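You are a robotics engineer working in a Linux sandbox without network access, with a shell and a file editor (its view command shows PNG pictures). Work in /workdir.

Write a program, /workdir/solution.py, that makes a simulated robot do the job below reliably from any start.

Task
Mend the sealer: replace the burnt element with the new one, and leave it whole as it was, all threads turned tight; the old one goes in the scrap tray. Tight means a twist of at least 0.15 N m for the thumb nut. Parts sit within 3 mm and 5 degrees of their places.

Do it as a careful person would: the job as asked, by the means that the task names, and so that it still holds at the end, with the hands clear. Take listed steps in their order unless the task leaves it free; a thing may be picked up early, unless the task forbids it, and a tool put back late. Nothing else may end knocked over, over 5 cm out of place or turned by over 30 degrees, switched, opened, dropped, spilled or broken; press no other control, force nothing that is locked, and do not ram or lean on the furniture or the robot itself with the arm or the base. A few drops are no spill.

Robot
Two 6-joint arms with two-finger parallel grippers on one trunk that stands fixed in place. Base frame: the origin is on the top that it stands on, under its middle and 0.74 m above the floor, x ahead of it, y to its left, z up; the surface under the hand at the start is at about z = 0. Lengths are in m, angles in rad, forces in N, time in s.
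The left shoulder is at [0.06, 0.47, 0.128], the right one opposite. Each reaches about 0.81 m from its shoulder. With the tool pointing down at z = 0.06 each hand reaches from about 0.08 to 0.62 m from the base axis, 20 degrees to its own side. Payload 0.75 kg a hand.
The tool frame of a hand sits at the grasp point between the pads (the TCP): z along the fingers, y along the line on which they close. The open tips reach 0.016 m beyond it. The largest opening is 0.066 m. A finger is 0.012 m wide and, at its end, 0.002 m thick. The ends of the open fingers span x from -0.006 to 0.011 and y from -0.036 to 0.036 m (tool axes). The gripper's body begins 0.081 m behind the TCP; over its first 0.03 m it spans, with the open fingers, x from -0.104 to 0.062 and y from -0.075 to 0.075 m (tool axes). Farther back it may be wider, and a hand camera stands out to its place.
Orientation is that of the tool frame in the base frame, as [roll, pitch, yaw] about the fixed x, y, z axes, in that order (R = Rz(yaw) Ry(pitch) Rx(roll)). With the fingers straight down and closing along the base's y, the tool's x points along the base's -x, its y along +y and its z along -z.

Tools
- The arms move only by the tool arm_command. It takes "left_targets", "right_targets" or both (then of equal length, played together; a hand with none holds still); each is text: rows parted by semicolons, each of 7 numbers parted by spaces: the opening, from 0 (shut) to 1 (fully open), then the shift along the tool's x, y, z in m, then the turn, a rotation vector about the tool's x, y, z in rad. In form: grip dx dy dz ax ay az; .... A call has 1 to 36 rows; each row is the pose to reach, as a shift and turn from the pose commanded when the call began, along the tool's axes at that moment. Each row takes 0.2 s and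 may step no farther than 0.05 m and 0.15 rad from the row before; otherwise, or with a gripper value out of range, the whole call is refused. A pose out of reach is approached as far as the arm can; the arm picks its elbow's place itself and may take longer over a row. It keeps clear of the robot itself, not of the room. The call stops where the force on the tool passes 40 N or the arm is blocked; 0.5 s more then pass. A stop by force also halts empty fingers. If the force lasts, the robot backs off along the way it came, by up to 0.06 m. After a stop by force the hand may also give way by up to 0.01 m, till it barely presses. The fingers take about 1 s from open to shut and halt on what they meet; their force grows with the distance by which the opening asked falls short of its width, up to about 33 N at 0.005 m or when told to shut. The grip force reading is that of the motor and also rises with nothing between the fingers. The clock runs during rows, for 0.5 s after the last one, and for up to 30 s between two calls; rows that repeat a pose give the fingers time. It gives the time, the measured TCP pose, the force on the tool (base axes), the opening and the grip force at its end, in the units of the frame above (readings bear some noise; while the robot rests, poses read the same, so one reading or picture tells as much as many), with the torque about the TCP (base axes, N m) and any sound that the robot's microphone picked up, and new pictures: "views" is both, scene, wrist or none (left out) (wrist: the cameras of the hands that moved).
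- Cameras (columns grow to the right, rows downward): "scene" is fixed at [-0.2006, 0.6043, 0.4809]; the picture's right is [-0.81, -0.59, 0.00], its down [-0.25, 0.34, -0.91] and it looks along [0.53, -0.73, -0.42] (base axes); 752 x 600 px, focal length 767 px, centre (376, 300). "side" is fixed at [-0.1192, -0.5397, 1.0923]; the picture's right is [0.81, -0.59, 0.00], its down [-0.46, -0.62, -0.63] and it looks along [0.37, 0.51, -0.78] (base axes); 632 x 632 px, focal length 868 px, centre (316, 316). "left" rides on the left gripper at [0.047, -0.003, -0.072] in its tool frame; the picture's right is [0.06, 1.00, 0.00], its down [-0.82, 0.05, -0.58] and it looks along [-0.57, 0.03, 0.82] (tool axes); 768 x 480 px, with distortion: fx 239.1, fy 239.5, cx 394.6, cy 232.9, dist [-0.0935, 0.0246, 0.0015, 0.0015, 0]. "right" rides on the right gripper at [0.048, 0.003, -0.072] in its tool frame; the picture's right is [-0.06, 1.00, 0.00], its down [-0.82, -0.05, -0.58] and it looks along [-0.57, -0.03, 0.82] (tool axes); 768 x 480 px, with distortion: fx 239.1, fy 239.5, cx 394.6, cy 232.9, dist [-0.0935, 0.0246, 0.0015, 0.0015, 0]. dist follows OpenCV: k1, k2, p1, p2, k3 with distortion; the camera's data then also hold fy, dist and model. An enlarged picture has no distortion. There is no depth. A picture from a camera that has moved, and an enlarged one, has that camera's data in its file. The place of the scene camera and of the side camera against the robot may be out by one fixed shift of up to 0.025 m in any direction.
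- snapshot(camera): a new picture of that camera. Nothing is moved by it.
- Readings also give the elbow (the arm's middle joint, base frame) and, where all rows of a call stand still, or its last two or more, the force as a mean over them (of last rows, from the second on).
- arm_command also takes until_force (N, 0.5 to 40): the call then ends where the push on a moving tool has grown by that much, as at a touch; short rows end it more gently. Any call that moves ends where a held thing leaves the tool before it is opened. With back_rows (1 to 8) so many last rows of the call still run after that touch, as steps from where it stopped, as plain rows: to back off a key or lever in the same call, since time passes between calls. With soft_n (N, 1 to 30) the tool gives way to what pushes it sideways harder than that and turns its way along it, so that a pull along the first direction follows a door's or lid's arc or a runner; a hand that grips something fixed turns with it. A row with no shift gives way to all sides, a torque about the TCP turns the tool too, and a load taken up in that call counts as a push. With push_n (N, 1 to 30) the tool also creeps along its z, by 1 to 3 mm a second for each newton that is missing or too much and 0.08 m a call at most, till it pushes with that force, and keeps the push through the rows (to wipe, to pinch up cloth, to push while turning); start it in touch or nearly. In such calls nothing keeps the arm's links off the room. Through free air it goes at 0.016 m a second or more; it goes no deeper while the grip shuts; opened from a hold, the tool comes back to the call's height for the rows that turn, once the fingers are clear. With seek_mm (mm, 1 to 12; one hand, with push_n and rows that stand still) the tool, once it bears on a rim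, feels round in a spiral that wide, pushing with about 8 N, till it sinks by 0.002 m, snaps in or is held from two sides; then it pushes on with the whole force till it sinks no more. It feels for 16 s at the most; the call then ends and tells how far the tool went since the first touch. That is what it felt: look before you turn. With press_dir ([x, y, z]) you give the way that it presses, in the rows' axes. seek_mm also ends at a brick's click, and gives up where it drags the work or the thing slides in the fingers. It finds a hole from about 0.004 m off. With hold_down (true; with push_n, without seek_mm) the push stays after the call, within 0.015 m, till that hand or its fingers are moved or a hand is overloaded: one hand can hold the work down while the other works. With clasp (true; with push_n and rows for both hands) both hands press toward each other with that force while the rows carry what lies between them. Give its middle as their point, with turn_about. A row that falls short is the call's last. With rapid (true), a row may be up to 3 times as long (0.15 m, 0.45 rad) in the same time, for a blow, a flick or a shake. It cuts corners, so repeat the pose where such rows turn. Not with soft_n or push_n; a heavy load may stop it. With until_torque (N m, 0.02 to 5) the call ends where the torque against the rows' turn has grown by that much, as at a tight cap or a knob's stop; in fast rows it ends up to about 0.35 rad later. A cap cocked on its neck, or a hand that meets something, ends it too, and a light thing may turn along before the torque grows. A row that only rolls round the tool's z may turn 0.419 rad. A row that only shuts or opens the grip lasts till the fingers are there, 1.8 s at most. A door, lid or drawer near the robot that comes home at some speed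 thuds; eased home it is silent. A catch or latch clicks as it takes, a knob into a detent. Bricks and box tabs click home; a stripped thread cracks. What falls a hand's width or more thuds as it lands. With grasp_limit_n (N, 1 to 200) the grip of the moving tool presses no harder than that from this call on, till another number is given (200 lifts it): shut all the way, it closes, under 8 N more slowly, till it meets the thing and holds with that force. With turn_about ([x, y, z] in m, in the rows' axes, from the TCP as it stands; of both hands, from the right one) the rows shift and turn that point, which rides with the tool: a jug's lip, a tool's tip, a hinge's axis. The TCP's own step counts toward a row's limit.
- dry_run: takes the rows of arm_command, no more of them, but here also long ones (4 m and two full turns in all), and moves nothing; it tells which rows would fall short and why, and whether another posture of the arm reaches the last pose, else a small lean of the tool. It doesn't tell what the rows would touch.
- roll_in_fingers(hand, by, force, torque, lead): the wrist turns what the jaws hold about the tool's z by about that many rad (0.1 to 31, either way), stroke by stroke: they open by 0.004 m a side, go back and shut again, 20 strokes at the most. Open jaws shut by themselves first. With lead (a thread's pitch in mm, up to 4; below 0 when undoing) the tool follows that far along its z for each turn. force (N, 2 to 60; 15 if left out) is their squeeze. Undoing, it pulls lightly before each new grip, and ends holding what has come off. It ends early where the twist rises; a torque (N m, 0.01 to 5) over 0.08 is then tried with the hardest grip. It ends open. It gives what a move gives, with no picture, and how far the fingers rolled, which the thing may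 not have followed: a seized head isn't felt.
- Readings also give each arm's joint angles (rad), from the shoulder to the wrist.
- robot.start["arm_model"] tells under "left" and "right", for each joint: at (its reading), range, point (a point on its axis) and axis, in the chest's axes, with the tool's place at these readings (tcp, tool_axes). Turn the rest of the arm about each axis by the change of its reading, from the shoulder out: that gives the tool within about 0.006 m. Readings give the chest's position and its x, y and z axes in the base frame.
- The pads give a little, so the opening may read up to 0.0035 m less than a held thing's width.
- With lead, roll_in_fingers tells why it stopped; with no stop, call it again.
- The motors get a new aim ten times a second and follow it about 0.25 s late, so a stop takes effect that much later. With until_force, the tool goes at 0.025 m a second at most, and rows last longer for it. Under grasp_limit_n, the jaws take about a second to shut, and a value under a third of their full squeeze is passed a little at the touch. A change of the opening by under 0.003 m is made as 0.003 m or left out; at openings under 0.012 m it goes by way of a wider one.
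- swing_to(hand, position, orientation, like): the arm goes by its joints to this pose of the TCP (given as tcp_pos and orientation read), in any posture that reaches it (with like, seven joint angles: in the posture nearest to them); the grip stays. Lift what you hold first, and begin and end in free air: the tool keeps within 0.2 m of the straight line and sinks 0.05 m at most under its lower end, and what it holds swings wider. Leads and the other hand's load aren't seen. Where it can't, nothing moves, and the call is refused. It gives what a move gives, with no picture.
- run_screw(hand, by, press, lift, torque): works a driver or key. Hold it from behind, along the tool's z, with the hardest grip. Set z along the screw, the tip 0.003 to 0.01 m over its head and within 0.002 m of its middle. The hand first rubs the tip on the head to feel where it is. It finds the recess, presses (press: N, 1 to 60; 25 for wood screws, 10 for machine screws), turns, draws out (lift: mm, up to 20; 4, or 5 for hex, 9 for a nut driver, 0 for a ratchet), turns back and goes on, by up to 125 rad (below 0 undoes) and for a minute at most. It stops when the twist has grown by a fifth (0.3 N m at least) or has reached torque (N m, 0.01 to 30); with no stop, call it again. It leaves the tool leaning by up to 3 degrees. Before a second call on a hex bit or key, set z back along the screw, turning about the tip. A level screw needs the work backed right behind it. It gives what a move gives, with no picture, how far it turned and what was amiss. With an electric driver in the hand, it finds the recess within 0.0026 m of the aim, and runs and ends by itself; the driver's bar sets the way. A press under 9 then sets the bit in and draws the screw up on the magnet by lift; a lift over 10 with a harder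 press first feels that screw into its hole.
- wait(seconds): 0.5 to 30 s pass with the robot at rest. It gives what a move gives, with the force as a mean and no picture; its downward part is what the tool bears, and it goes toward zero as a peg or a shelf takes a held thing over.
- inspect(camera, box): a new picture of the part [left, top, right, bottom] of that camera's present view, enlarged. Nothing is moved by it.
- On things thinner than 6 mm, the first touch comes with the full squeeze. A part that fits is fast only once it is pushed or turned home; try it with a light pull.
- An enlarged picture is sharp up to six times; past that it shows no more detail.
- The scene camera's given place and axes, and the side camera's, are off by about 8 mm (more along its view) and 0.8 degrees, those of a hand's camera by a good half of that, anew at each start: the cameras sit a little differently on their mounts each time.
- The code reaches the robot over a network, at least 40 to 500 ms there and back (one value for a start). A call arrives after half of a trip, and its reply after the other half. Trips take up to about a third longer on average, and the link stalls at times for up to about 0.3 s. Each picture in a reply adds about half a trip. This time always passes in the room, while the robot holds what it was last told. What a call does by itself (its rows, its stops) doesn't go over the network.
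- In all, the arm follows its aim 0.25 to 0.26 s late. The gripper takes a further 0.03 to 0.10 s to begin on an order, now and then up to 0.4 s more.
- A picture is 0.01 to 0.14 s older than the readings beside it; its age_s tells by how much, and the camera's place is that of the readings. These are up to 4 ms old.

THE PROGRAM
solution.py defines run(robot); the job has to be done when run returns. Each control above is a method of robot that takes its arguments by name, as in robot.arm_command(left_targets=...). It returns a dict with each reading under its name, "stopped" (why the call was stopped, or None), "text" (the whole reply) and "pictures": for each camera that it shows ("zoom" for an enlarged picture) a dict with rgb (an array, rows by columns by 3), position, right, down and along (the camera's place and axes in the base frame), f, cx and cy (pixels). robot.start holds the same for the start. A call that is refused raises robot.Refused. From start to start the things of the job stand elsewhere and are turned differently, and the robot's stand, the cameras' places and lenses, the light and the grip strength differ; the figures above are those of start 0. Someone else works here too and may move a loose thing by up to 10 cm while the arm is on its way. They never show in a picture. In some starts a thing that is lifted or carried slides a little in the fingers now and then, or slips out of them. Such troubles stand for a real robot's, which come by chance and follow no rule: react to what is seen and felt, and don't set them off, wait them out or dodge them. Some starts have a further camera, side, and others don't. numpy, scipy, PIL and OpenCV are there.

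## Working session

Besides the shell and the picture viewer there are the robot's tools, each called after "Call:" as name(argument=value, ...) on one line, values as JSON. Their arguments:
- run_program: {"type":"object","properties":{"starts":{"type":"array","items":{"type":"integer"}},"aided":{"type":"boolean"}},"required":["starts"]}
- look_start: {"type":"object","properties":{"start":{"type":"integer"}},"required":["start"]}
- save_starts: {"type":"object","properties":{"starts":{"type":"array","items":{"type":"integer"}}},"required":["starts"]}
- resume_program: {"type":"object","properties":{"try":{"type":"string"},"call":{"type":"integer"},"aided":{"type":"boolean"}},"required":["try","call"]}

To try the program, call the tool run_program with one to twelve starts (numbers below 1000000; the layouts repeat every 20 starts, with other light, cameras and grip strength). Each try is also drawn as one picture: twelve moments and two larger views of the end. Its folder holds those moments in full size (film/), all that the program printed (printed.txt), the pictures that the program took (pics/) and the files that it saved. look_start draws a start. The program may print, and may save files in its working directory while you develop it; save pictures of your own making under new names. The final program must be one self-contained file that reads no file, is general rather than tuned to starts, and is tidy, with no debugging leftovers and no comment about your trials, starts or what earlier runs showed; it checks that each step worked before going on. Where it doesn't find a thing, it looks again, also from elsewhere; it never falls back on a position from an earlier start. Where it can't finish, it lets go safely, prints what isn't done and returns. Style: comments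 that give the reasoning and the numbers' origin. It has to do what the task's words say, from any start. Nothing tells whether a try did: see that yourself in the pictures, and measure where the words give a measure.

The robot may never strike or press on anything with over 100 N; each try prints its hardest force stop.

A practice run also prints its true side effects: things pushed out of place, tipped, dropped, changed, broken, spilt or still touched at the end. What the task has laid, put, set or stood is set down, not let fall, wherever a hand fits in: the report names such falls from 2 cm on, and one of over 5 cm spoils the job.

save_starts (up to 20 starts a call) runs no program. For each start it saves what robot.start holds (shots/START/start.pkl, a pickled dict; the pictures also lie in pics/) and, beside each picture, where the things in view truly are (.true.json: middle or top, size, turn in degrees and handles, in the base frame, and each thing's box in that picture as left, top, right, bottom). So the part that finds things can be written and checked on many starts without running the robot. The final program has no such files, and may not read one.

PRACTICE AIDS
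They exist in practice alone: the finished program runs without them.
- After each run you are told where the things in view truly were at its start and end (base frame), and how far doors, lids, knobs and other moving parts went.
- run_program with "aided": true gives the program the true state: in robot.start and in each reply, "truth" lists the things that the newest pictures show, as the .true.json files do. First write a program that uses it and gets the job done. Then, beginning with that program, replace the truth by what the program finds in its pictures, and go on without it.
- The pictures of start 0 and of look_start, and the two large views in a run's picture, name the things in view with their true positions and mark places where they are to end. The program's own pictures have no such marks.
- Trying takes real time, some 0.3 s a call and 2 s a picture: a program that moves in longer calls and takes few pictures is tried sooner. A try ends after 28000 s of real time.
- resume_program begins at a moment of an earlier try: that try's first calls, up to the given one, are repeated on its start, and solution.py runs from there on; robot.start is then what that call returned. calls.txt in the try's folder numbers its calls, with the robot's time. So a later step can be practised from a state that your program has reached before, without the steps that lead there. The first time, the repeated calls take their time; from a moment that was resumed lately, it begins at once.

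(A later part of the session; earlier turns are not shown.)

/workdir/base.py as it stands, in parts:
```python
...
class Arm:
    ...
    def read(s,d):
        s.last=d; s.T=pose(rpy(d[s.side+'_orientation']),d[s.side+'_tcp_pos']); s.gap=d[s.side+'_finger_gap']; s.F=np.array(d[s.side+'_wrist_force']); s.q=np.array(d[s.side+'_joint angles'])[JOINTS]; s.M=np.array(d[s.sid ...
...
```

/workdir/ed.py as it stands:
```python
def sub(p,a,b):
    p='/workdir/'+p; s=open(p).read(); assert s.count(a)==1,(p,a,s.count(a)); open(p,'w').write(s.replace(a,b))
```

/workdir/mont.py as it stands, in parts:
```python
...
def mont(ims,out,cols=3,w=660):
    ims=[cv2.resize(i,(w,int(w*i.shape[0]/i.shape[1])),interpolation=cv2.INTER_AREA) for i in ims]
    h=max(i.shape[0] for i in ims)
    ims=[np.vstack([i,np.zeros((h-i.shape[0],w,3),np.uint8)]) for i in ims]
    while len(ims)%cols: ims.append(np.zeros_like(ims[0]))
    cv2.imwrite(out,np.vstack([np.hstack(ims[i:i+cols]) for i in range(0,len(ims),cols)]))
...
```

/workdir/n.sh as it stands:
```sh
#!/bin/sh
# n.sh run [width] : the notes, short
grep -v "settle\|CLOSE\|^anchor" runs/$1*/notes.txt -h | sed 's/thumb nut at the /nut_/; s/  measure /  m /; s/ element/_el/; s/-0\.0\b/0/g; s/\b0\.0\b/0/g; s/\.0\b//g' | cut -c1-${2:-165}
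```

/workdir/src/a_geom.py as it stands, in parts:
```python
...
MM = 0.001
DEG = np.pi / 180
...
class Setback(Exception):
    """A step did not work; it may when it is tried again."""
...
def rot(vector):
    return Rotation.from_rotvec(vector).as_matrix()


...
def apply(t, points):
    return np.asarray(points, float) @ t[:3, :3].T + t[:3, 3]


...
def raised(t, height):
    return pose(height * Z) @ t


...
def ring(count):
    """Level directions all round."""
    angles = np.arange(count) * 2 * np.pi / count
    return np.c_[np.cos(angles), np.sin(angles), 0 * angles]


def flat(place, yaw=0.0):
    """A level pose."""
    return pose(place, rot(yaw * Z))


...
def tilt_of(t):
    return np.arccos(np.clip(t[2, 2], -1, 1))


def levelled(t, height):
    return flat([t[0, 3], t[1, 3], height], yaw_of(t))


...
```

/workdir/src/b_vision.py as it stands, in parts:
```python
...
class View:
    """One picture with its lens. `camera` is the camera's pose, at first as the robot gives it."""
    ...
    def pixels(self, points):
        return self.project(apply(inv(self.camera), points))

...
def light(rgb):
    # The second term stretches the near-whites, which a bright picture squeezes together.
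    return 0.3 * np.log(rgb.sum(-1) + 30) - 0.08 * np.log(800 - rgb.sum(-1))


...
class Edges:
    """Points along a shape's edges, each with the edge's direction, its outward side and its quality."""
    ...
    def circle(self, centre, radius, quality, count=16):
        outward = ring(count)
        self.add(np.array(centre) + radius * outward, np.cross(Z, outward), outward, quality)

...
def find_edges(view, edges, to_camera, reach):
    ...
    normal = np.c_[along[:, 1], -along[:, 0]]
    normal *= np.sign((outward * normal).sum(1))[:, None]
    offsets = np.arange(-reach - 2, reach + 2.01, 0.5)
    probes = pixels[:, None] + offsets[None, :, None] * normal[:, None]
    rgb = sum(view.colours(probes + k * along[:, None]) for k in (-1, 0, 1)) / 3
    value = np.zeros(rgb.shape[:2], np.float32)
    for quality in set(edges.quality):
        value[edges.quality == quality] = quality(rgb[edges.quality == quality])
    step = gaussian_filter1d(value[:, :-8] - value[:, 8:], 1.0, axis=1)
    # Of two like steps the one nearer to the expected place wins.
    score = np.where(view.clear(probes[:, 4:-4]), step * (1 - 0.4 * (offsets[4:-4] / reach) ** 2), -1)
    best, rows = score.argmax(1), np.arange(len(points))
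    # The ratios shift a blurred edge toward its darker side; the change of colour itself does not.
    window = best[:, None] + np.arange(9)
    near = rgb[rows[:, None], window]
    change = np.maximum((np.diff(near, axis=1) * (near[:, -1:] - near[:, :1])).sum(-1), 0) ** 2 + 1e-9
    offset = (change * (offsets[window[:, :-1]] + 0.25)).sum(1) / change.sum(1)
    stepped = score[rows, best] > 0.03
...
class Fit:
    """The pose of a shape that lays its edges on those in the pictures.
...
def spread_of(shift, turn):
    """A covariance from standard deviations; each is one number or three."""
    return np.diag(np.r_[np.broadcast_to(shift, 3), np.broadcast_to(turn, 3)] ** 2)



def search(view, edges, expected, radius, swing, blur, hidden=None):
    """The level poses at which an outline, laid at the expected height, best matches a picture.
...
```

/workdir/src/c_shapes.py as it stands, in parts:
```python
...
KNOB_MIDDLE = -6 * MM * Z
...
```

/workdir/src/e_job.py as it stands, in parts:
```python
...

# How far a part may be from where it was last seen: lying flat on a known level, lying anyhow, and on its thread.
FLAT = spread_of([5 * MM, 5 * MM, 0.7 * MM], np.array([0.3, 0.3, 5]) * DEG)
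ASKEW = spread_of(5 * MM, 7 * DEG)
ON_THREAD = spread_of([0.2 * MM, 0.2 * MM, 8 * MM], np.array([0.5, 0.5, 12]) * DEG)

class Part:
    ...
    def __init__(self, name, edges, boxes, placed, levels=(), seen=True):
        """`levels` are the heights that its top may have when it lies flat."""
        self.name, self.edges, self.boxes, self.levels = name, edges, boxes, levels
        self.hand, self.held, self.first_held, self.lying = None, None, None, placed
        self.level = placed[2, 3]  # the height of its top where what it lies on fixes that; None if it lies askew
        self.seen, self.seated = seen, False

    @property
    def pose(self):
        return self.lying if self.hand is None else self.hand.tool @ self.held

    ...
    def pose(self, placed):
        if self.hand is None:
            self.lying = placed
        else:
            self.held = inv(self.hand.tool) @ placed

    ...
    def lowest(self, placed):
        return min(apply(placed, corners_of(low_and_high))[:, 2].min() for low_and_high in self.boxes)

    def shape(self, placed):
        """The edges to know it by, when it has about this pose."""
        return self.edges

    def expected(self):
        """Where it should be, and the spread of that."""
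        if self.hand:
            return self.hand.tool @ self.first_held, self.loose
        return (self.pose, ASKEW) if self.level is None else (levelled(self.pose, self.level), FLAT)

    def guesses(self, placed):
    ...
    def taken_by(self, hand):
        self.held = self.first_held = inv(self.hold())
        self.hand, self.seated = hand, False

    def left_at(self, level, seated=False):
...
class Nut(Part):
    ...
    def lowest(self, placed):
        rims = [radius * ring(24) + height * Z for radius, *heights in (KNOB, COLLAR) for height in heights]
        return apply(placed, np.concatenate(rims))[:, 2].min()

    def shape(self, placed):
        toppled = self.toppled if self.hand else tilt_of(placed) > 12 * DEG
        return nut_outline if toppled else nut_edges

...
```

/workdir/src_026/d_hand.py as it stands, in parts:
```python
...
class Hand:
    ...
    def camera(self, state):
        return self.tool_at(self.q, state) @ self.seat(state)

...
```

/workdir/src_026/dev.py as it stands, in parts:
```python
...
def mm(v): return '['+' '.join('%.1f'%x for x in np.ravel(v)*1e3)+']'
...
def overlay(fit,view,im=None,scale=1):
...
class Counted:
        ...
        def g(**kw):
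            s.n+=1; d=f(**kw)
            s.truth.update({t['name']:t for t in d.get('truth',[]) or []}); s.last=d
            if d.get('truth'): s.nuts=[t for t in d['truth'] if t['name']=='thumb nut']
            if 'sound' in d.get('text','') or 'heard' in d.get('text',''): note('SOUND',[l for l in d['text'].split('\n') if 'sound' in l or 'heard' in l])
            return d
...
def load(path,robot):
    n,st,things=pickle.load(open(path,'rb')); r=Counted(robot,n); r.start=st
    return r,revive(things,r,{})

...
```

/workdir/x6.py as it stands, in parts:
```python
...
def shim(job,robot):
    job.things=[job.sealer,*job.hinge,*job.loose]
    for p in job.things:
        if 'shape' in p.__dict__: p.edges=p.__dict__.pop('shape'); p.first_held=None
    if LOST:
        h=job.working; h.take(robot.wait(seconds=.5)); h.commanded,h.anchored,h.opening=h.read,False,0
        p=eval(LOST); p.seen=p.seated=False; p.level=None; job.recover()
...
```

```bash
cd /workdir; sed -n 401,800p src/e_job.py
```

```text
                  ((0.15, y - 0.06), downward([0.08, y + 0.04, 0.15], -60 * DEG)),
                  ((0.15, y + 0.12), downward([0.04, y + 0.04, 0.15], 45 * DEG, 20 * DEG))]
        if hand is self.right:
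            places += [((-0.16, -0.22), downward([-0.17, -0.22, 0.15], hand.facing)),
                       ((-0.13, 0.12), downward([-0.14, 0.08, 0.175]))]
        else:
            places += [((0, 0.22), downward([0.02, 0.22, 0.18], -90 * DEG)),
                       ((0, 0.33), downward([0.02, 0.33, 0.18], -90 * DEG))]
        return [(np.array(spot), hand.within_reach(goal)) for spot, goal in places]

    def survey(self, hand):
        """Bring a hand over the sealer and find out where it is."""
        for _, goal in self.vantages(hand)[:4]:
            self.travel(hand, goal, FULL_GAP if hand.opening > 0 else None)
            hand.anchor()
            found = self.find_sealer([hand.view()], np.eye(4), 0.14)
            if found is not None:
                hand.rebase(found)
                if self.look(hand).steady:
                    return
        raise Setback('the sealer cannot be seen')

    def find(self, part, hand):
        """If a part has been lost from sight, look for it from one place after another, the nearest first."""
        if part.seen:
            return
        self.use(hand)
        for spot, goal in sorted(self.vantages(hand), key=lambda place: np.linalg.norm(place[0] - part.place[:2])):
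            self.travel(hand, goal, FULL_GAP if hand.opening > 0 else None)
            view = self.look(hand)
            fits = []
            for level in part.levels:
                around = flat([*spot, level], 90 * DEG if part is self.tray else 0)
                fits.append(self.seek(hand, part, view, around, 0.18, part.swing, 5))
                note('  find', part.name, mm(level), '%.2f %d' % (fits[-1].share, fits[-1].count), ps(fits[-1].pose), 'ASKEW' * (fits[-1].level is None), truth_of(self.robot, part))  # DEV
                if fits[-1].share > 0.85 and fits[-1].count > 0.7 * len(part.edges(Z).points):
                    break
            fit = best_of(fits)
            shown(part.name, view, None, fit)  # DEV
            if fit.share > 0.7 and fit.count > 0.45 * len(part.edges(Z).points):
                part.pose, part.level, part.seen = hand.learn(view, fit), fit.level, True
                part.seated = part.in_place()
                return
        raise Setback(f'the {part.name} cannot be found')

    # -- handling --

    def travel(self, hand, goal, opening=None):
        """Up, across and down to a pose."""
        height = max(TRAVEL, min(hand.place[2], goal[2, 3]))
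        way = [raised(t, height - t[2, 3]) for t in (hand.tool, goal) if t[2, 3] < height - 5 * MM] + [goal]
        hand.move(*[hand.within_reach(t) for t in way], opening=opening)

    def park(self, hand):
        self.travel(hand, downward([-0.14, -0.16, 0.19], 90 * DEG) if hand is self.right else downward([-0.1, 0.32, 0.22]))

    def use(self, hand):
        """One hand works at a time, and the other waits out of its way."""
        if hand is not self.working:
            self.park(self.working)
            self.working = hand
            self.survey(hand)
        return hand

    def room(self, hand, tool, part):
        """How far the arm keeps from the edges of all other things when it takes a part with this pose of the tool;
        little or less if it can hardly reach it."""
        q = hand.joints_for(tool)
        if q is None:
            return -1
        edges = np.concatenate([apply(other.pose, wire_frame(low_and_high)) for other in self.things
                                if other.seen and other is not part for low_and_high in other.boxes])
        play = min(q[ELBOW] - 0.35, hand.chain.range[ROLL, 1] - abs(q[ROLL]) - 0.05)  # 0.2 rad of it count as 16 mm
        return min([0.08 * play] + [distance(solid, edges) for solid in hand.solids(q, part.opening)])

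    def choose_grasp(self, part, hands):
        """Of the grasps with room enough, the plainest. Gives the hand for it."""
        def merit(option):
            hand, (part.end, part.lean, awkward) = option
            room = min(self.room(hand, raised(part.grasp(hand), height), part) for height in (0, 45 * MM))
            awkward += (part.end * hand.facing < 0) + (hand is not self.working)
            return min(room, 15 * MM) - awkward * MM, room

        choice = max(itertools.product(hands, part.grasp_options()), key=merit)
        note('grasp', choice[0].side, choice[1], mm(merit(choice)))  # DEV
        if merit(choice)[1] < -8 * MM:  # the arm's solids are drawn that much too large
            raise Setback(f'no hand has room to take the {part.name}')
        return choice[0]

    def let_go(self, hand, part, level):
        hand.grip(part.opening)
        part.left_at(level, part.seated)
        hand.jolted()
        hand.sink(-part.bite - 8 * MM, 4 * MM)

    def close_on(self, hand, part):
        """Bring the open fingers round a part, looking at it all the way, and shut them."""
        def sighted_grasp():
            self.check(hand, part)
            change = abs(twist(planned, part.grasp(hand)))
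            if change[:3].max() > 30 * MM or change[3:].max() > 35 * DEG:
                raise Setback(f'the {part.name} lies otherwise than it seemed')
            return part.grasp(hand)

        planned, hover = part.grasp(hand), part.bite + 9 * MM
        self.travel(hand, raised(planned, 45 * MM), part.opening)
        hand.move(hand.tool_at(hand.over(sighted_grasp(), hover)), step=10 * MM)
        hand.settle(hand.over(sighted_grasp(), hover), ROUGHLY)
        hand.sink(hand.place[2] - part.grasp(hand)[2, 3], 3 * MM)
        hand.settle(hand.must_reach(sighted_grasp()), ROUGHLY)
        note('  grasp off by', ps(inv(part.grasp(hand)) @ hand.tool))  # DEV
        hand.grip(0)
        hand.jolted()
        note('  gap', mm(hand.gap))  # DEV
        if abs(hand.gap - part.width) > 4 * MM:
            raise Setback(f'the fingers missed the {part.name}')

    def lift(self, hand, part, height):
        part.taken_by(hand)
        hand.sink(-height)
        hand.move(raised(hand.tool, 15 * MM), step=8 * MM)
        self.check(hand, part)

    def take(self, part, *hands):
        """Have a part upright in one of the hands, wherever and however it lies now."""
        for _ in range(6):
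            if part.hand is None:
                self.find(part, hands[0])
                hand = self.use(self.choose_grasp(part, hands))
                self.close_on(hand, part)
                self.lift(hand, part, part.entry + 3 * MM)
            if not part.toppled:
                return part.hand
            self.tip_up(part.hand, part)
        raise Setback(f'the {part.name} does not come upright')

    def tip_up(self, hand, nut):
        """Set a toppled nut down on the free table, with the tool leaning so as to right it. It then drops into the
        nearest pose in which it can rest; from over 120 degrees that would be upside down again."""
        spots = [downward([-0.14, -0.01, 0], hand.facing, lean) @ nut.held for lean in (0, *np.linspace(*LEANS, 17))]
        spot = min(spots, key=lambda spot: min(tilt_of(spot), 120 * DEG))
        self.set_down(hand, nut, raised(spot, -nut.lowest(spot)))

    def set_down(self, hand, part, spot, *beside):
        """Lay a held part at a spot. If it goes in the tray, the spot is given in the tray's frame."""
        def goal():
            return levelled(beside[0].pose, 0) @ spot if beside else spot

        self.travel(hand, raised(part.tool_for(goal()), TRAVEL - 25 * MM))
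        self.check(hand, part, *beside)
        hand.move(raised(part.tool_for(goal()), 30 * MM))
        self.check(hand, part)
        hand.move(hand.tool_at(hand.over(part.tool_for(goal()), 9 * MM)), step=7 * MM)
        hand.sink(part.lowest(part.pose) - part.lowest(spot) + 2 * MM)
        note('  set down', ps(inv(goal()) @ part.pose), hand.force)  # DEV
        self.let_go(hand, part, None if part.toppled else spot[2, 3])
        hand.move(raised(hand.tool, 70 * MM))
        if part.toppled:
            part.seen = False
        else:
            self.check(hand, *beside, part)

    def sight(self, hand, part):
        """Until a nut clamps it, the cover shifts by a millimetre in its holes. To serve as a landmark, it is
        measured afresh against the sealer's front end, and against the nut there once that is on."""
        hand.jolted(3 * MM)
        if part is self.nuts[1]:
            view = self.look(hand, self.in_sight(self.sealer, np.eye(4)))
            if view.steady:
                self.measure(hand, part, view)
                self.measure(hand, self.cover, view)
        self.check(hand, self.sealer, part)

    def mount(self, hand, part):
        """Lower a held part over its pins or studs. If it fails twice, the aim is tried a little to each side."""
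        for nudge in (0 * X, 0 * X, Y, -Y, X, -X):
            entry = pose(nudge * MM) @ raised(part.seat, part.entry)
            self.travel(hand, raised(part.tool_for(entry), 42 * MM))
            self.sight(hand, part)
            hand.move(hand.tool_at(hand.over(part.tool_for(entry), 8 * MM)), step=8 * MM)
            for _ in range(6):
                self.check(hand, self.sealer, part)
                before = hand.q
                hand.settle(hand.over(part.tool_for(entry), 6 * MM), part.tolerance, part.held[:3, 3])
                if hand.q is before:
                    break
            gap = part.place[2] - entry[2, 3]
            note('  aim', ps(inv(entry) @ hand.tool_at(hand.sunk(hand.q, gap)) @ part.held), 'hover', mm(gap))  # DEV
            hand.sink(gap + part.drop + 2 * MM, 1.5 * MM)
            hand.jolted()
            self.check(hand, part)
            left = part.error()[1] - (part.entry - part.drop)
            note('  mounted' if left < 0.55 * part.drop else '  NOT MOUNTED', mm(left), hand.force)  # DEV
            if left < min(0.55 * part.drop, 4 * MM):
                return
            hand.sink(-part.drop - 4 * MM)
        raise Setback(f'the {part.name} does not go on')

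    def put_on(self, part, *hands):
        """Put the element or the cover in its place, and see that it sits there once it is let go."""
        self.find(part, hands[0])
        if not part.seated:
            hand = self.take(part, *hands)
            self.mount(hand, part)
            self.let_go(hand, part, part.seat[2, 3])
        self.check(self.working, part)
        note('  seated', mm(part.error()))  # DEV
        part.seated = part.in_place()
        if not part.seated:
            raise Setback(f'the {part.name} does not sit in its place')

    # -- turning nuts --

    def regrip(self, hand, nut, angle):
        """Open, roll the wrist back to about a joint angle, see where the nut has got to, and take it by its flats."""
        hand.grip(nut.opening)
        hand.roll(angle)
        hand.jolted()
        if not self.measure(hand, nut, hand.view(nut.place, 140)):
            hand.roll(angle / 2)  # the lamp's glare may be off the nut from another side
            self.check(hand, nut)
        wanted = hand.must_reach(nut.grasp(hand))
        wanted[ROLL] = angle + wrapped(wanted[ROLL] - angle, 30 * DEG)
        hand.roll(wanted[ROLL])
        hand.settle(wanted, ROUGHLY)
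        hand.grip(0)
        note('  nut in tool', mm(apply(inv(hand.tool), nut.place)), 'gap', mm(hand.gap))  # DEV
        if abs(hand.gap - nut.width) > 4 * MM:
            raise Setback(f'the fingers missed the {nut.name}')

    def unscrew(self, hand, nut):
        """Two strokes raise the nut by 1.75 mm, until it runs off its thread about 6 mm above its seat.
        When they have raised it by less than half of that, a last half turn can lift it."""
        heights = []
        while len(heights) < 3 or heights[-1] - heights[-3] > 0.8 * MM or heights[-1] < 4.5 * MM:
            if len(heights) >= 13:
                raise Setback(f'the {nut.name} does not come off')
            hand.roll(-STROKE)
            self.regrip(hand, nut, STROKE)
            heights.append(nut.error()[1])
        note('heights', mm(heights))  # DEV
        hand.roll(0)
        hand.roll(-1.5, -1, -10 * MM, 0.14)
        nut.taken_by(hand)
        self.check(hand, nut)
        if nut.error()[1] < nut.entry - 1.5 * MM:
            hand.roll(hand.q[ROLL])
            nut.left_at(nut.place[2], seated=True)
            raise Setback(f'the {nut.name} is still on its thread')
        self.lift(hand, nut, 3 * MM)

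    def screw_down(self, hand, nut):
        """Whole strokes, and short steps over the last 2.6 mm: the twist rises by 0.1 N m in 0.1 rad once the nut is
        home, and at about 0.55 N m the pads ride over its corners."""
        idle = np.median(hand.idle_twists)
        for _ in range(14):
            if nut.error()[1] > 2.6 * MM:
                hand.roll(STROKE, 1, 1 * MM)
                note('  stroke twist %.2f idle %.2f' % (hand.twist, idle))  # DEV
            else:
                twists = []  # DEV
                while hand.q[ROLL] < STROKE:
                    hand.roll(hand.q[ROLL] + (0.1 if hand.twist - idle > 0.07 else 0.25), 0.5)
                    twists.append(hand.twist)  # DEV
                    if hand.twist - idle > TIGHT:
                        note('twists', np.round(twists, 2))  # DEV
                        self.let_go(hand, nut, nut.place[2])
                        return self.sight(hand, nut)
            self.regrip(hand, nut, -STROKE)
        raise Setback(f'the {nut.name} does not get tight')

    # -- the steps: each can be begun again from wherever a setback has left things --

    def find_the_sealer(self):
        pictures = self.robot.start['pictures']
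        for _ in range(3):
            found = self.find_sealer([View(picture) for picture in pictures.values()], flat([0.3, 0, 0]), 0.2)
            if found is not None:
                for hand in (self.left, self.right):
                    hand.rebase(found)
                self.working = self.left
                return
            for hand in (self.left, self.right):
                hand.move(downward([0.16, hand.place[1], max(hand.place[2], 0.2) + 0.02]))
            pictures = {camera: self.robot.snapshot(camera=camera)['pictures'][camera] for camera in pictures}
        raise Setback('the sealer cannot be seen')

    def get_ready(self):
        """The black fingers show best against the bare table."""
        for hand, y in ((self.left, 0.25), (self.right, -0.05)):
            hand.anchor()
            for x, yaw in ((-0.14, 0), (-0.17, 0), (-0.14, hand.facing)):
                self.travel(hand, downward([x, y, 0.2], yaw), FULL_GAP)
                if hand.find_fingers():
                    break
            else:
                raise Setback(f'the {hand.side} camera does not show its fingertips')
        self.check(self.use(self.right), self.sealer, self.cover)

    def take_nut_off(self, nut):
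        hand = self.use(self.right)
        self.find(nut, hand)
        if nut.seated:
            self.close_on(hand, nut)
            self.unscrew(hand, nut)
        self.set_down(self.take(nut, hand), nut, nut.aside)

    def take_cover_off(self):
        self.set_down(self.take(self.cover, self.right), self.cover, self.cover.aside)

    def scrap_element(self):
        def in_tray():
            corners = apply(inv(self.tray.pose) @ self.burnt.pose, corners_of(ELEMENT))
            return self.burnt.hand is None and (abs(corners[:, :2]) < TRAY[1, :2]).all() and (corners[:, 2] < 0).all()

        for part in (self.tray, self.burnt):
            self.find(part, self.left)
        if not in_tray():
            hand = self.take(self.burnt, self.left)
            self.set_down(hand, self.burnt, flat([0, 0, TRAY_FLOOR - ELEMENT[0, 2]]), self.tray)
        if not in_tray():
            raise Setback('the burnt element is not in the tray')

    def put_nut_on(self, nut):
        hand = self.use(self.right)
        self.find(nut, hand)
        if nut.seated:
            self.close_on(hand, nut)
        else:
            self.mount(self.take(nut, hand), nut)
            off_axis = np.linalg.norm(apply(nut.held, [0 * Z, NUT[0] * Z])[:, :2], axis=1).max()
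            nut.left_at(nut.place[2], seated=True)
            if off_axis > 3 * MM:  # it has slid in the fingers, and the wrist would crank it round the stud
                self.regrip(hand, nut, hand.q[ROLL])
        self.screw_down(hand, nut)

    def steps(self):
        return [('find the sealer', self.find_the_sealer),
                ('get the hands ready', self.get_ready),
                *[(f'take off the {nut.name}', partial(self.take_nut_off, nut)) for nut in self.nuts],
                ('take off the cover', self.take_cover_off),
                ('put the burnt element in the scrap tray', self.scrap_element),
                ('put in the new element', partial(self.put_on, self.fresh, self.right, self.left)),
                ('put the cover back', partial(self.put_on, self.cover, self.right)),
                *[(f'screw the {nut.name} back on', partial(self.put_nut_on, nut)) for nut in self.nuts[::-1]],
                ('take the hands clear', lambda: self.park(self.working))]

    # -- when something has gone wrong --

    def load(self):
        """The part that the working hand still holds. One that has slipped out has to be looked for."""
        for part in self.loose:
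            if part.hand is not None:
                if part.gripped():
                    return part
                part.left_at(None)
                part.seen = False
        return None

    def recover(self):
        """Come clear of whatever the hand is at, and find the sealer again."""
        hand = self.working
        if hand is not None:
            hand.take(self.robot.wait(seconds=1))
            if self.load() is None and hand.opening == 0:
                hand.grip(min(hand.gap + 7 * MM, 31 * MM))
            if hand.place[2] < TRAVEL:
                hand.sink(-15 * MM)
            self.survey(hand)

    def give_up(self):
        """Lay down what is held, and take the hand clear."""
        if self.working is not None:
            for step in (self.recover,
                         lambda: self.load() and self.set_down(self.working, self.load(), self.load().aside),
                         lambda: self.park(self.working)):
                try:
                    step()
                except (Setback, self.robot.Refused) as trouble:
                    print(f'While stopping: {trouble}.')
```

```bash
cd /workdir; ./n.sh 031 | head -40; cat mont.py; cat t23.py; nproc
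```

```text
sealer 0.86 247 [-0.6 0 0.1][-0.2 -0.2 -0.1]
look 0 r 0.85 243 moved [0.4 -0.6 -0.4] [-20.5 -38.7 190.6][0 0.7] gap 65.5 
===== screw the nut_hinge back on pic 1
look 1 r 0.89 118 moved [-1 0.5 1] [-160 -100.9 148.9][-0.1 -0.3] gap 65.5 
    flat 0.26 9 higher 0.28 10 other 0.63 39
  find nut_hinge [18] 0.63 39 [-129 -189.8 14.2][-48.1 -27 -0.3] ASKEW 
    flat 0.39 37 higher 0.39 37 other 0.60 55
  find nut_hinge [77] 0.60 55 [-70.6 -145.1 75.6][0.1 54.5 -0.1] ASKEW 
    flat 0.30 28 higher 0.31 29 other 0.53 41
  find nut_hinge [95] 0.53 41 [-11.8 -95.2 94.5][-3.9 50.5 1.7] ASKEW 
look 2 r 0.98 120 moved [0 0.3 0.1] [-170.5 -219.5 149.1][-0.1 -0.3] gap 65.5 
    flat 0.35 23 higher 0.38 24 other 0.57 60
  find nut_hinge [18] 0.57 60 [-127.3 -186.6 7][-106.3 103.1 5.7] ASKEW 
    flat 0.36 21 higher 0.41 24 other 0.61 39
  find nut_hinge [77] 0.61 39 [-146.7 -202 77.4][-44.6 -23.1 -1] ASKEW 
    flat 0.30 29 higher 0.30 29 other 0.68 25
  find nut_hinge [95] 0.68 25 [-154.2 -218.5 87.9][81.2 -46.2 0.8] ASKEW 
look 3 r 0.89 197 moved [0.6 0.2 0.6] [-124.6 -38.7 174.7][-0.1 0.1] gap 65.5 
    flat 0.76 73 higher 0.77 74 other 0.92 130
  find nut_hinge [18] 0.92 130 [-130.4 -185.7 3.7][175.6 -9.9 1.6] ASKEW 
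grasp right (1, -0.6108652381980153, 0.5) [14.5 26.7]
look 4 r 0.62 29 moved [-1.2 -0.3 -0.4] [-136.5 -179.6 64.2][16.4 -28.5] gap 41.5 
    flat 0.18 14 higher 0.18 14 other 0.30 35
  MISS nut_hinge 0.30 35 [-117.6 -188.6 3.8][1.2 135.9 -2.7] ASKEW moved [12.9 -2.8 0]  
SETBACK the nut_hinge is not where it was call 401
sealer 0.84 240 [-1.1 0.5 0.9][0 0 0]
look 6 r 0.86 245 moved [0.4 0.4 -0.6] [-19.2 -39.5 184.9][-0.3 0] gap 65.5 
look 7 r 0.98 125 moved [-0.2 -0.2 0.2] [-169 -220.5 149.3][-0.2 -0.2] gap 65.5 
    flat 0.25 20 higher 0.25 20 other 0.52 68
  find nut_hinge [18] 0.52 68 [-130 -186.2 14.6][-35.9 -17.9 -1] ASKEW 
    flat 0.31 17 higher 0.33 19 other 0.55 43
  find nut_hinge [77] 0.55 43 [-144.4 -201.1 78.2][-42 -23.2 -0.4] ASKEW 
    flat 0.29 28 higher 0.50 16 other 0.50 33
  find nut_hinge [95] 0.50 33 [-19.6 -213.1 88.6][-81.9 -38 -8.1] ASKEW 
look 8 r 0.83 122 moved [-0.5 -0.1 0.4] [-159.8 -98.1 151.3][0 0.1] gap 65.5 
    flat 0.59 19 higher 0.61 34 other 0.63 38
  find nut_hinge [18] 0.63 38 [-129.2 -188.1 17.6][-25.3 -40.3 -0.7] ASKEW 
    flat 0.43 41 higher 0.42 40 other 0.57 53
  find nut_hinge [77] 0.57 53 [-70.5 -144.6 75.8][0 54.9 0] ASKEW 
    flat 0.39 37 higher 0.36 35 other 0.49 44
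import sys,pickle,cv2,numpy as np,glob
def mont(ims,out,cols=3,w=660):
    ims=[cv2.resize(i,(w,int(w*i.shape[0]/i.shape[1])),interpolation=cv2.INTER_AREA) for i in ims]
    h=max(i.shape[0] for i in ims)
    ims=[np.vstack([i,np.zeros((h-i.shape[0],w,3),np.uint8)]) for i in ims]
    while len(ims)%cols: ims.append(np.zeros_like(ims[0]))
    cv2.imwrite(out,np.vstack([np.hstack(ims[i:i+cols]) for i in range(0,len(ims),cols)]))
if __name__=='__main__':
    run=sorted(glob.glob('runs/*'))[-1] if sys.argv[1]=='-' else sys.argv[1]
    L=pickle.load(open(run+'/log.pkl','rb'))
    sel=sys.argv[3:] 
    ims=[]
    for i,(n,p,d) in enumerate(L):
        if p is None or sel and n not in sel and str(i) not in sel: continue
        im=p['rgb'][:,:,::-1].copy(); [cv2.circle(im,tuple(((x+.5)*8-4).astype(int)),10,(0,255,0) if o else (0,0,255),-1,cv2.LINE_AA,3) for P,I in d.get('dots',[]) for x,o in zip(P,I)]; cv2.putText(im,'%d %s'%(i,n),(5,25),0,0.8,(0,255,255),2); ims.append(im)
    mont(ims,'my/m.png',int(sys.argv[2]),min(768,1600//int(sys.argv[2])))
import time,pickle,sys
exec(open('src/a_geom.py').read()+open('src/dev.py').read()+open('src/b_vision.py').read()+open('src/c_shapes.py').read())
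from mont import mont
AXES=[rot(t*DEG*d) for t,n in ((0,1),(47,12),(90,12),(135,8),(180,1)) for d in ring(n)]
disc=Edges(); disc.circle((0,0,0),12*MM,brass,24)
ims=[]
for run,idx,xy,lv in (('025_start1',[98,99,104],(-.13,-.18),12),('026_start7',[80,102,103,104,108],(-.17,-.15),12),('026_start2',[17,18],(-.034,-.07),78),('026_start7',[81,99],(-.118,-.143),12)):
    L=pickle.load(open('runs/%s/log.pkl'%run,'rb'))
    for i in idx:
        v=View(L[i][1]); v.camera=L[i][2]['camera']; t=time.time()
        p=search(v,disc,flat([*xy,lv*MM]),.02,0,5*MM)[0]
        fits=[]
        for a in AXES:
            e=p@pose(axes=a)@pose(-KNOB_MIDDLE)
            fits.append(Fit([v],nut_outline,e,spread_of(5*MM,7*DEG),5*MM*239/np.linalg.norm(p[:3,3]-v.camera[:3,3])))
        fits.sort(key=lambda f:-f.share*f.count); f=fits[0]
        alt=[g for g in fits if g.pose[:3,2]@f.pose[:3,2]<.85][0]
        print(run,i,'%.1fs'%(time.time()-t),'%.2f %d'%(f.share,f.count),mm(apply(f.pose,KNOB_MIDDLE)),'tilt %.0f az %.0f'%(tilt_of(f.pose)/DEG,np.arctan2(f.pose[1,2],f.pose[0,2])/DEG),'| next %.2f %d tilt %.0f'%(alt.share,alt.count,tilt_of(alt.pose)/DEG))
        u=Fit([v],nut_edges,p@pose(-KNOB_MIDDLE),spread_of(5*MM,[.005,.005,.2]),5*MM*239/np.linalg.norm(p[:3,3]-v.camera[:3,3])); print('      top model %.2f %d'%(u.share,u.count),mm(u.pose[:3,3]))
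        im=overlay(f,v,scale=4); c=(v.pixels(apply(f.pose,KNOB_MIDDLE))*4).astype(int); im=cv2.copyMakeBorder(im,200,200,200,200,0)
        ims.append(im[c[1]:c[1]+400,c[0]:c[0]+400])
mont(ims,'my/m.png',6,300)
2
```

```bash
cd /workdir; cat > t24.py <<'EOF'
import pickle,sys,cv2,numpy as np
exec(open('src/a_geom.py').read()+open('src/dev.py').read()+open('src/b_vision.py').read()+open('src/c_shapes.py').read())
from mont import mont
L=pickle.load(open('runs/031_start1/log.pkl','rb')) if len(sys.argv)<2 else None
ims=[]
for i in (1,2,3,4,7,8):
    v=View(L[i][1]); v.camera=L[i][2]['camera']
    c=v.pixels(np.array([-.130,-.186,.012])).astype(int); r=int(30*239/np.linalg.norm(np.array([-.130,-.186,.012])-v.camera[:3,3])/1000)
    im=cv2.copyMakeBorder(v.rgb[:,:,::-1].astype(np.uint8),200,200,200,200,0)[c[1]+200-r:c[1]+200+r,c[0]+200-r:c[0]+200+r]
    print(i,v.white,im[2,2],im[r,r+r//3])
    ims.append(cv2.resize(im,(400,400),interpolation=cv2.INTER_CUBIC))
mont(ims,'my/m.png',3,400)
EOF
ls -d runs/031*; python t24.py
```

```text
runs/031_start1
1 255.0 [0 0 0] [249 255 255]
2 255.0 [245 255 254] [255 255 255]
3 255.0 [234 249 255] [ 55 197 255]
4 239.0 [196 209 214] [255 255 255]
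7 255.0 [227 242 248] [254 255 255]
8 255.0 [0 0 0] [210 255 255]
```

View /workdir/my/m.png

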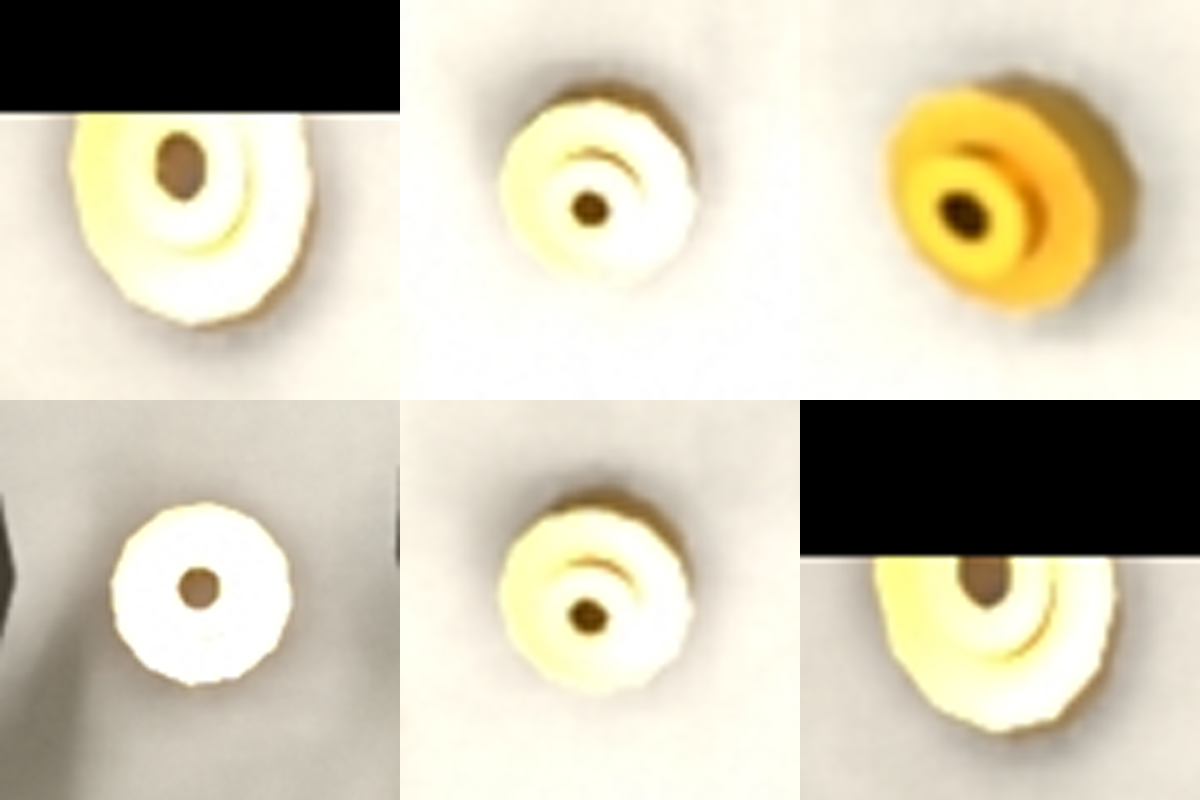

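```bash
cd /workdir; cat > t25.py <<'EOF'
import pickle,glob,numpy as np,cv2
for r in sorted(glob.glob('runs/02[3-6]*')):
    try: L=pickle.load(open(r+'/log.pkl','rb'))
    except: continue
    W=[cv2.blur(p['rgb'],(3,3)).reshape(-1,3) for n,p,d in L if p is not None and 'look' in n and p['rgb'].shape[1]==768][::4]
    if W: print(r,len(W),'max',np.percentile([w.max(0) for w in W],[10,50,100],axis=0).astype(int).tolist(),'median',np.median([np.median(w,0) for w in W],0))
EOF
python t25.py; cat runs/026_start7/printed.txt | tail -20 | cut -c1-300
```

```text
runs/023_start0 16 max [[215, 203, 192], [241, 236, 226], [255, 255, 255]] median [84.5 84.5 89.5]
runs/023_start1 16 max [[251, 248, 240], [255, 255, 252], [255, 255, 255]] median [116.5 129.  121. ]
runs/023_start14 6 max [[218, 210, 193], [243, 246, 246], [255, 255, 255]] median [66.5 77.5 70.5]
runs/023_start5 16 max [[218, 209, 187], [235, 230, 215], [251, 248, 252]] median [77.  87.5 91. ]
runs/024_start0 33 max [[218, 203, 192], [252, 231, 227], [255, 255, 255]] median [64. 69. 60.]
runs/024_start14 6 max [[234, 230, 213], [253, 251, 251], [255, 255, 255]] median [66. 82. 79.]
runs/025_start1 22 max [[255, 255, 255], [255, 255, 255], [255, 255, 255]] median [135.5 144.  138. ]
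runs/025_start14 22 max [[214, 206, 190], [252, 249, 249], [255, 255, 255]] median [68.5 76.5 69.5]
runs/025_start5 22 max [[223, 210, 193], [239, 236, 237], [255, 255, 255]] median [89.5 88.  92.5]
runs/026_start0 23 max [[211, 198, 188], [255, 252, 251], [255, 255, 255]] median [66. 70. 60.]
runs/026_start2 5 max [[244, 241, 231], [255, 255, 255], [255, 255, 255]] median [105. 103. 115.]
runs/026_start3 20 max [[199, 182, 166], [232, 224, 223], [255, 255, 255]] median [74.  71.  71.5]
runs/026_start6 19 max [[243, 235, 219], [251, 246, 239], [255, 255, 255]] median [85. 83. 75.]
runs/026_start7 24 max [[229, 219, 199], [252, 252, 249], [255, 255, 255]] median [98. 93. 89.]
runs/026_start8 20 max [[224, 206, 186], [254, 247, 240], [255, 255, 255]] median [83.  78.5 71.5]
SETBACK screw the thumb nut at the front back on : the right hand was stopped in row 3 (right hand): the held thing left the tool; the commanded pose is now the measured one call 342
SETBACK screw the thumb nut at the hinge back on : the thumb nut at the hinge is not where it was call 481
SETBACK screw the thumb nut at the hinge back on : the thumb nut at the hinge is not where it was call 493
SETBACK screw the thumb nut at the hinge back on : the thumb nut at the hinge is not where it was call 511
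SETBACK screw the thumb nut at the hinge back on : the thumb nut at the hinge is not where it was call 522
SETBACK screw the thumb nut at the hinge back on : the thumb nut at the hinge is not where it was call 534
NOT DONE screw the thumb nut at the hinge back on
```

```bash
cd /workdir; cat ed.py; cat > /tmp/e1.py <<'EOF'
from ed import sub
sub('src/b_vision.py','''    step = gaussian_filter1d(value[:, :-8] - value[:, 8:], 1.0, axis=1)
''','''    step = value[:, :-8] - value[:, 8:]
    # The lamp's glare bleaches a warm colour. The step in brightness then stands in, though for less than a true one.
    bleached = ((edges.quality == warm) | (edges.quality == brass))[:, None] & (rgb[:, :-8].min(-1) > 240)
    step = np.where(bleached, 0.06 * np.tanh((light(rgb[:, :-8]) - light(rgb[:, 8:])) / 0.06), step)
    step = gaussian_filter1d(step, 1.0, axis=1)
''')
sub('src/e_job.py','''        return (self.pose, ASKEW) if self.level is None else (levelled(self.pose, self.level), FLAT)
''','''        if self.level is not None:
            return levelled(self.pose, self.level), FLAT
        if self.lowest(self.pose) > 8 * MM:
            return self.pose, ASKEW
        to_own_axes = np.kron(np.eye(2), self.pose[:3, :3].T)
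        return raised(self.pose, -self.lowest(self.pose)), to_own_axes @ ON_TABLE @ to_own_axes.T
''')
sub('src/e_job.py','''# How far a part may be from where it was last seen: lying flat on a known level, lying anyhow, and on its thread.''',
'''# How far a part may be from where it was last seen: flat on a known level, anyhow, anyhow on the table, on its thread.''')
sub('src/e_job.py','''ON_THREAD =''','''ON_TABLE = spread_of([5 * MM, 5 * MM, 1 * MM], 7 * DEG)
ON_THREAD =''')
sub('src/e_job.py','''        self.seen, self.seated = seen, False
''','''        self.seen, self.seated = seen, False
        self.tried = []  # the grasps that have failed since it was last held
''')
sub('src/e_job.py','''        self.hand, self.seated = hand, False
''','''        self.hand, self.seated, self.tried = hand, False, []
''')
sub('src/e_job.py','''            awkward += (part.end * hand.facing < 0) + (hand is not self.working)
''','''            awkward += (part.end * hand.facing < 0) + (hand is not self.working) + 3 * part.tried.count((part.end, part.lean))
''')
sub('src/e_job.py','''            raise Setback(f'no hand has room to take the {part.name}')
''','''            raise Setback(f'no hand has room to take the {part.name}')
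        part.tried.append((part.end, part.lean))
''')
sub('x6.py','''        if 'shape' in p.__dict__:''','''        p.__dict__.setdefault('tried',[])
        if type(p) is Nut: p.levels=np.array([18,79,88])*MM
        if 'shape' in p.__dict__:''')
EOF
PYTHONPATH=. python /tmp/e1.py; cat > t26.py <<'EOF'
import time,pickle,sys
exec(open('src/a_geom.py').read()+open('src/dev.py').read()+open('src/b_vision.py').read()+open('src/c_shapes.py').read())
from mont import mont
AXES=[rot(t*DEG*d) for t,n in ((0,1),(47,12),(90,12),(135,8),(180,1)) for d in ring(n)]
disc=Edges(); disc.circle((0,0,0),12*MM,brass,24)
ims=[]
for run,idx,xy,lv in (('031_start1',[1,2,3,4,7,8],(-.13,-.186),6),):
    L=pickle.load(open('runs/%s/log.pkl'%run,'rb'))
    for i in idx:
        v=View(L[i][1]); v.camera=L[i][2]['camera']; t=time.time()
        p=search(v,disc,flat([*xy,lv*MM]),.02,0,5*MM)[0]; print(mm(p[:3,3])); p=flat([*xy,lv*MM])
        fits=[]
        for a in AXES:
            e=p@pose(axes=a)@pose(-KNOB_MIDDLE)
            fits.append(Fit([v],nut_outline,e,spread_of(5*MM,7*DEG),5*MM*239/np.linalg.norm(p[:3,3]-v.camera[:3,3])))
        fits.sort(key=lambda f:-f.share*f.count); f=fits[0]
        alt=[g for g in fits if g.pose[:3,2]@f.pose[:3,2]<.85][0]
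        print(run,i,'%.1fs'%(time.time()-t),'%.2f %d'%(f.share,f.count),mm(apply(f.pose,KNOB_MIDDLE)),'tilt %.0f az %.0f'%(tilt_of(f.pose)/DEG,np.arctan2(f.pose[1,2],f.pose[0,2])/DEG),'| next %.2f %d tilt %.0f'%(alt.share,alt.count,tilt_of(alt.pose)/DEG))
        u=Fit([v],nut_edges,p@pose(-KNOB_MIDDLE),spread_of(5*MM,[.005,.005,.2]),5*MM*239/np.linalg.norm(p[:3,3]-v.camera[:3,3])); print('      top model %.2f %d'%(u.share,u.count),mm(u.pose[:3,3]))
        im=overlay(f,v,scale=4); c=(v.pixels(apply(f.pose,KNOB_MIDDLE))*4).astype(int); im=cv2.copyMakeBorder(im,200,200,200,200,0)
        ims.append(im[c[1]:c[1]+400,c[0]:c[0]+400])
mont(ims,'my/m.png',6,260)
EOF
python t26.py
```

```text
def sub(p,a,b):
    p='/workdir/'+p; s=open(p).read(); assert s.count(a)==1,(p,a,s.count(a)); open(p,'w').write(s.replace(a,b))
[-126.7 -189.3 6.0]
031_start1 1 0.7s 0.81 69 [-128.2 -188.8 9.0] tilt 171 az -58 | next 0.77 66 tilt 9
      top model 0.47 32 [-129.9 -186.9 11.7]
[-123.3 -189.3 6.0]
031_start1 2 0.7s 0.72 100 [-129.9 -188.6 8.9] tilt 175 az 81 | next 0.70 97 tilt 3
      top model 0.71 66 [-130.1 -189.5 16.6]
[-130.0 -196.0 6.0]
031_start1 3 0.6s 0.92 130 [-130.1 -189.7 3.5] tilt 176 az -74 | next 0.77 109 tilt 5
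      top model 0.76 73 [-130.9 -186.6 13.8]
[-123.3 -192.7 6.0]
031_start1 4 0.8s 0.89 93 [-129.0 -187.1 10.0] tilt 2 az 129 | next 0.86 83 tilt 137
      top model 0.90 86 [-129.2 -186.8 17.2]
[-123.3 -186.0 6.0]
031_start1 7 0.6s 0.79 110 [-129.6 -188.2 9.8] tilt 175 az 64 | next 0.77 108 tilt 3
      top model 0.67 64 [-130.1 -188.9 17.6]
[-126.7 -189.3 6.0]
031_start1 8 0.7s 0.81 54 [-128.5 -188.1 8.0] tilt 171 az -41 | next 1.00 41 tilt 46
      top model 0.56 32 [-130.5 -185.7 12.7]
```

```bash
cd /workdir; python - <<'EOF'
s=open('t26.py').read()
s=s.replace("        im=overlay(f,v,scale=4);","        for g in (f,alt):\n          im=overlay(g,v,scale=6);").replace("c=(v.pixels(apply(f.pose,KNOB_MIDDLE))*4)","c=(v.pixels(apply(f.pose,KNOB_MIDDLE))*6)").replace("\n        ims.append(im[c[1]:c[1]+400,c[0]:c[0]+400])","; ims.append(im[c[1]:c[1]+400,c[0]:c[0]+400])").replace("[1,2,3,4,7,8]","[2,3,7]").replace("6,260","4,400")
open('t26.py','w').write(s)
EOF
python t26.py >/dev/null
```

```text
(no output)
```

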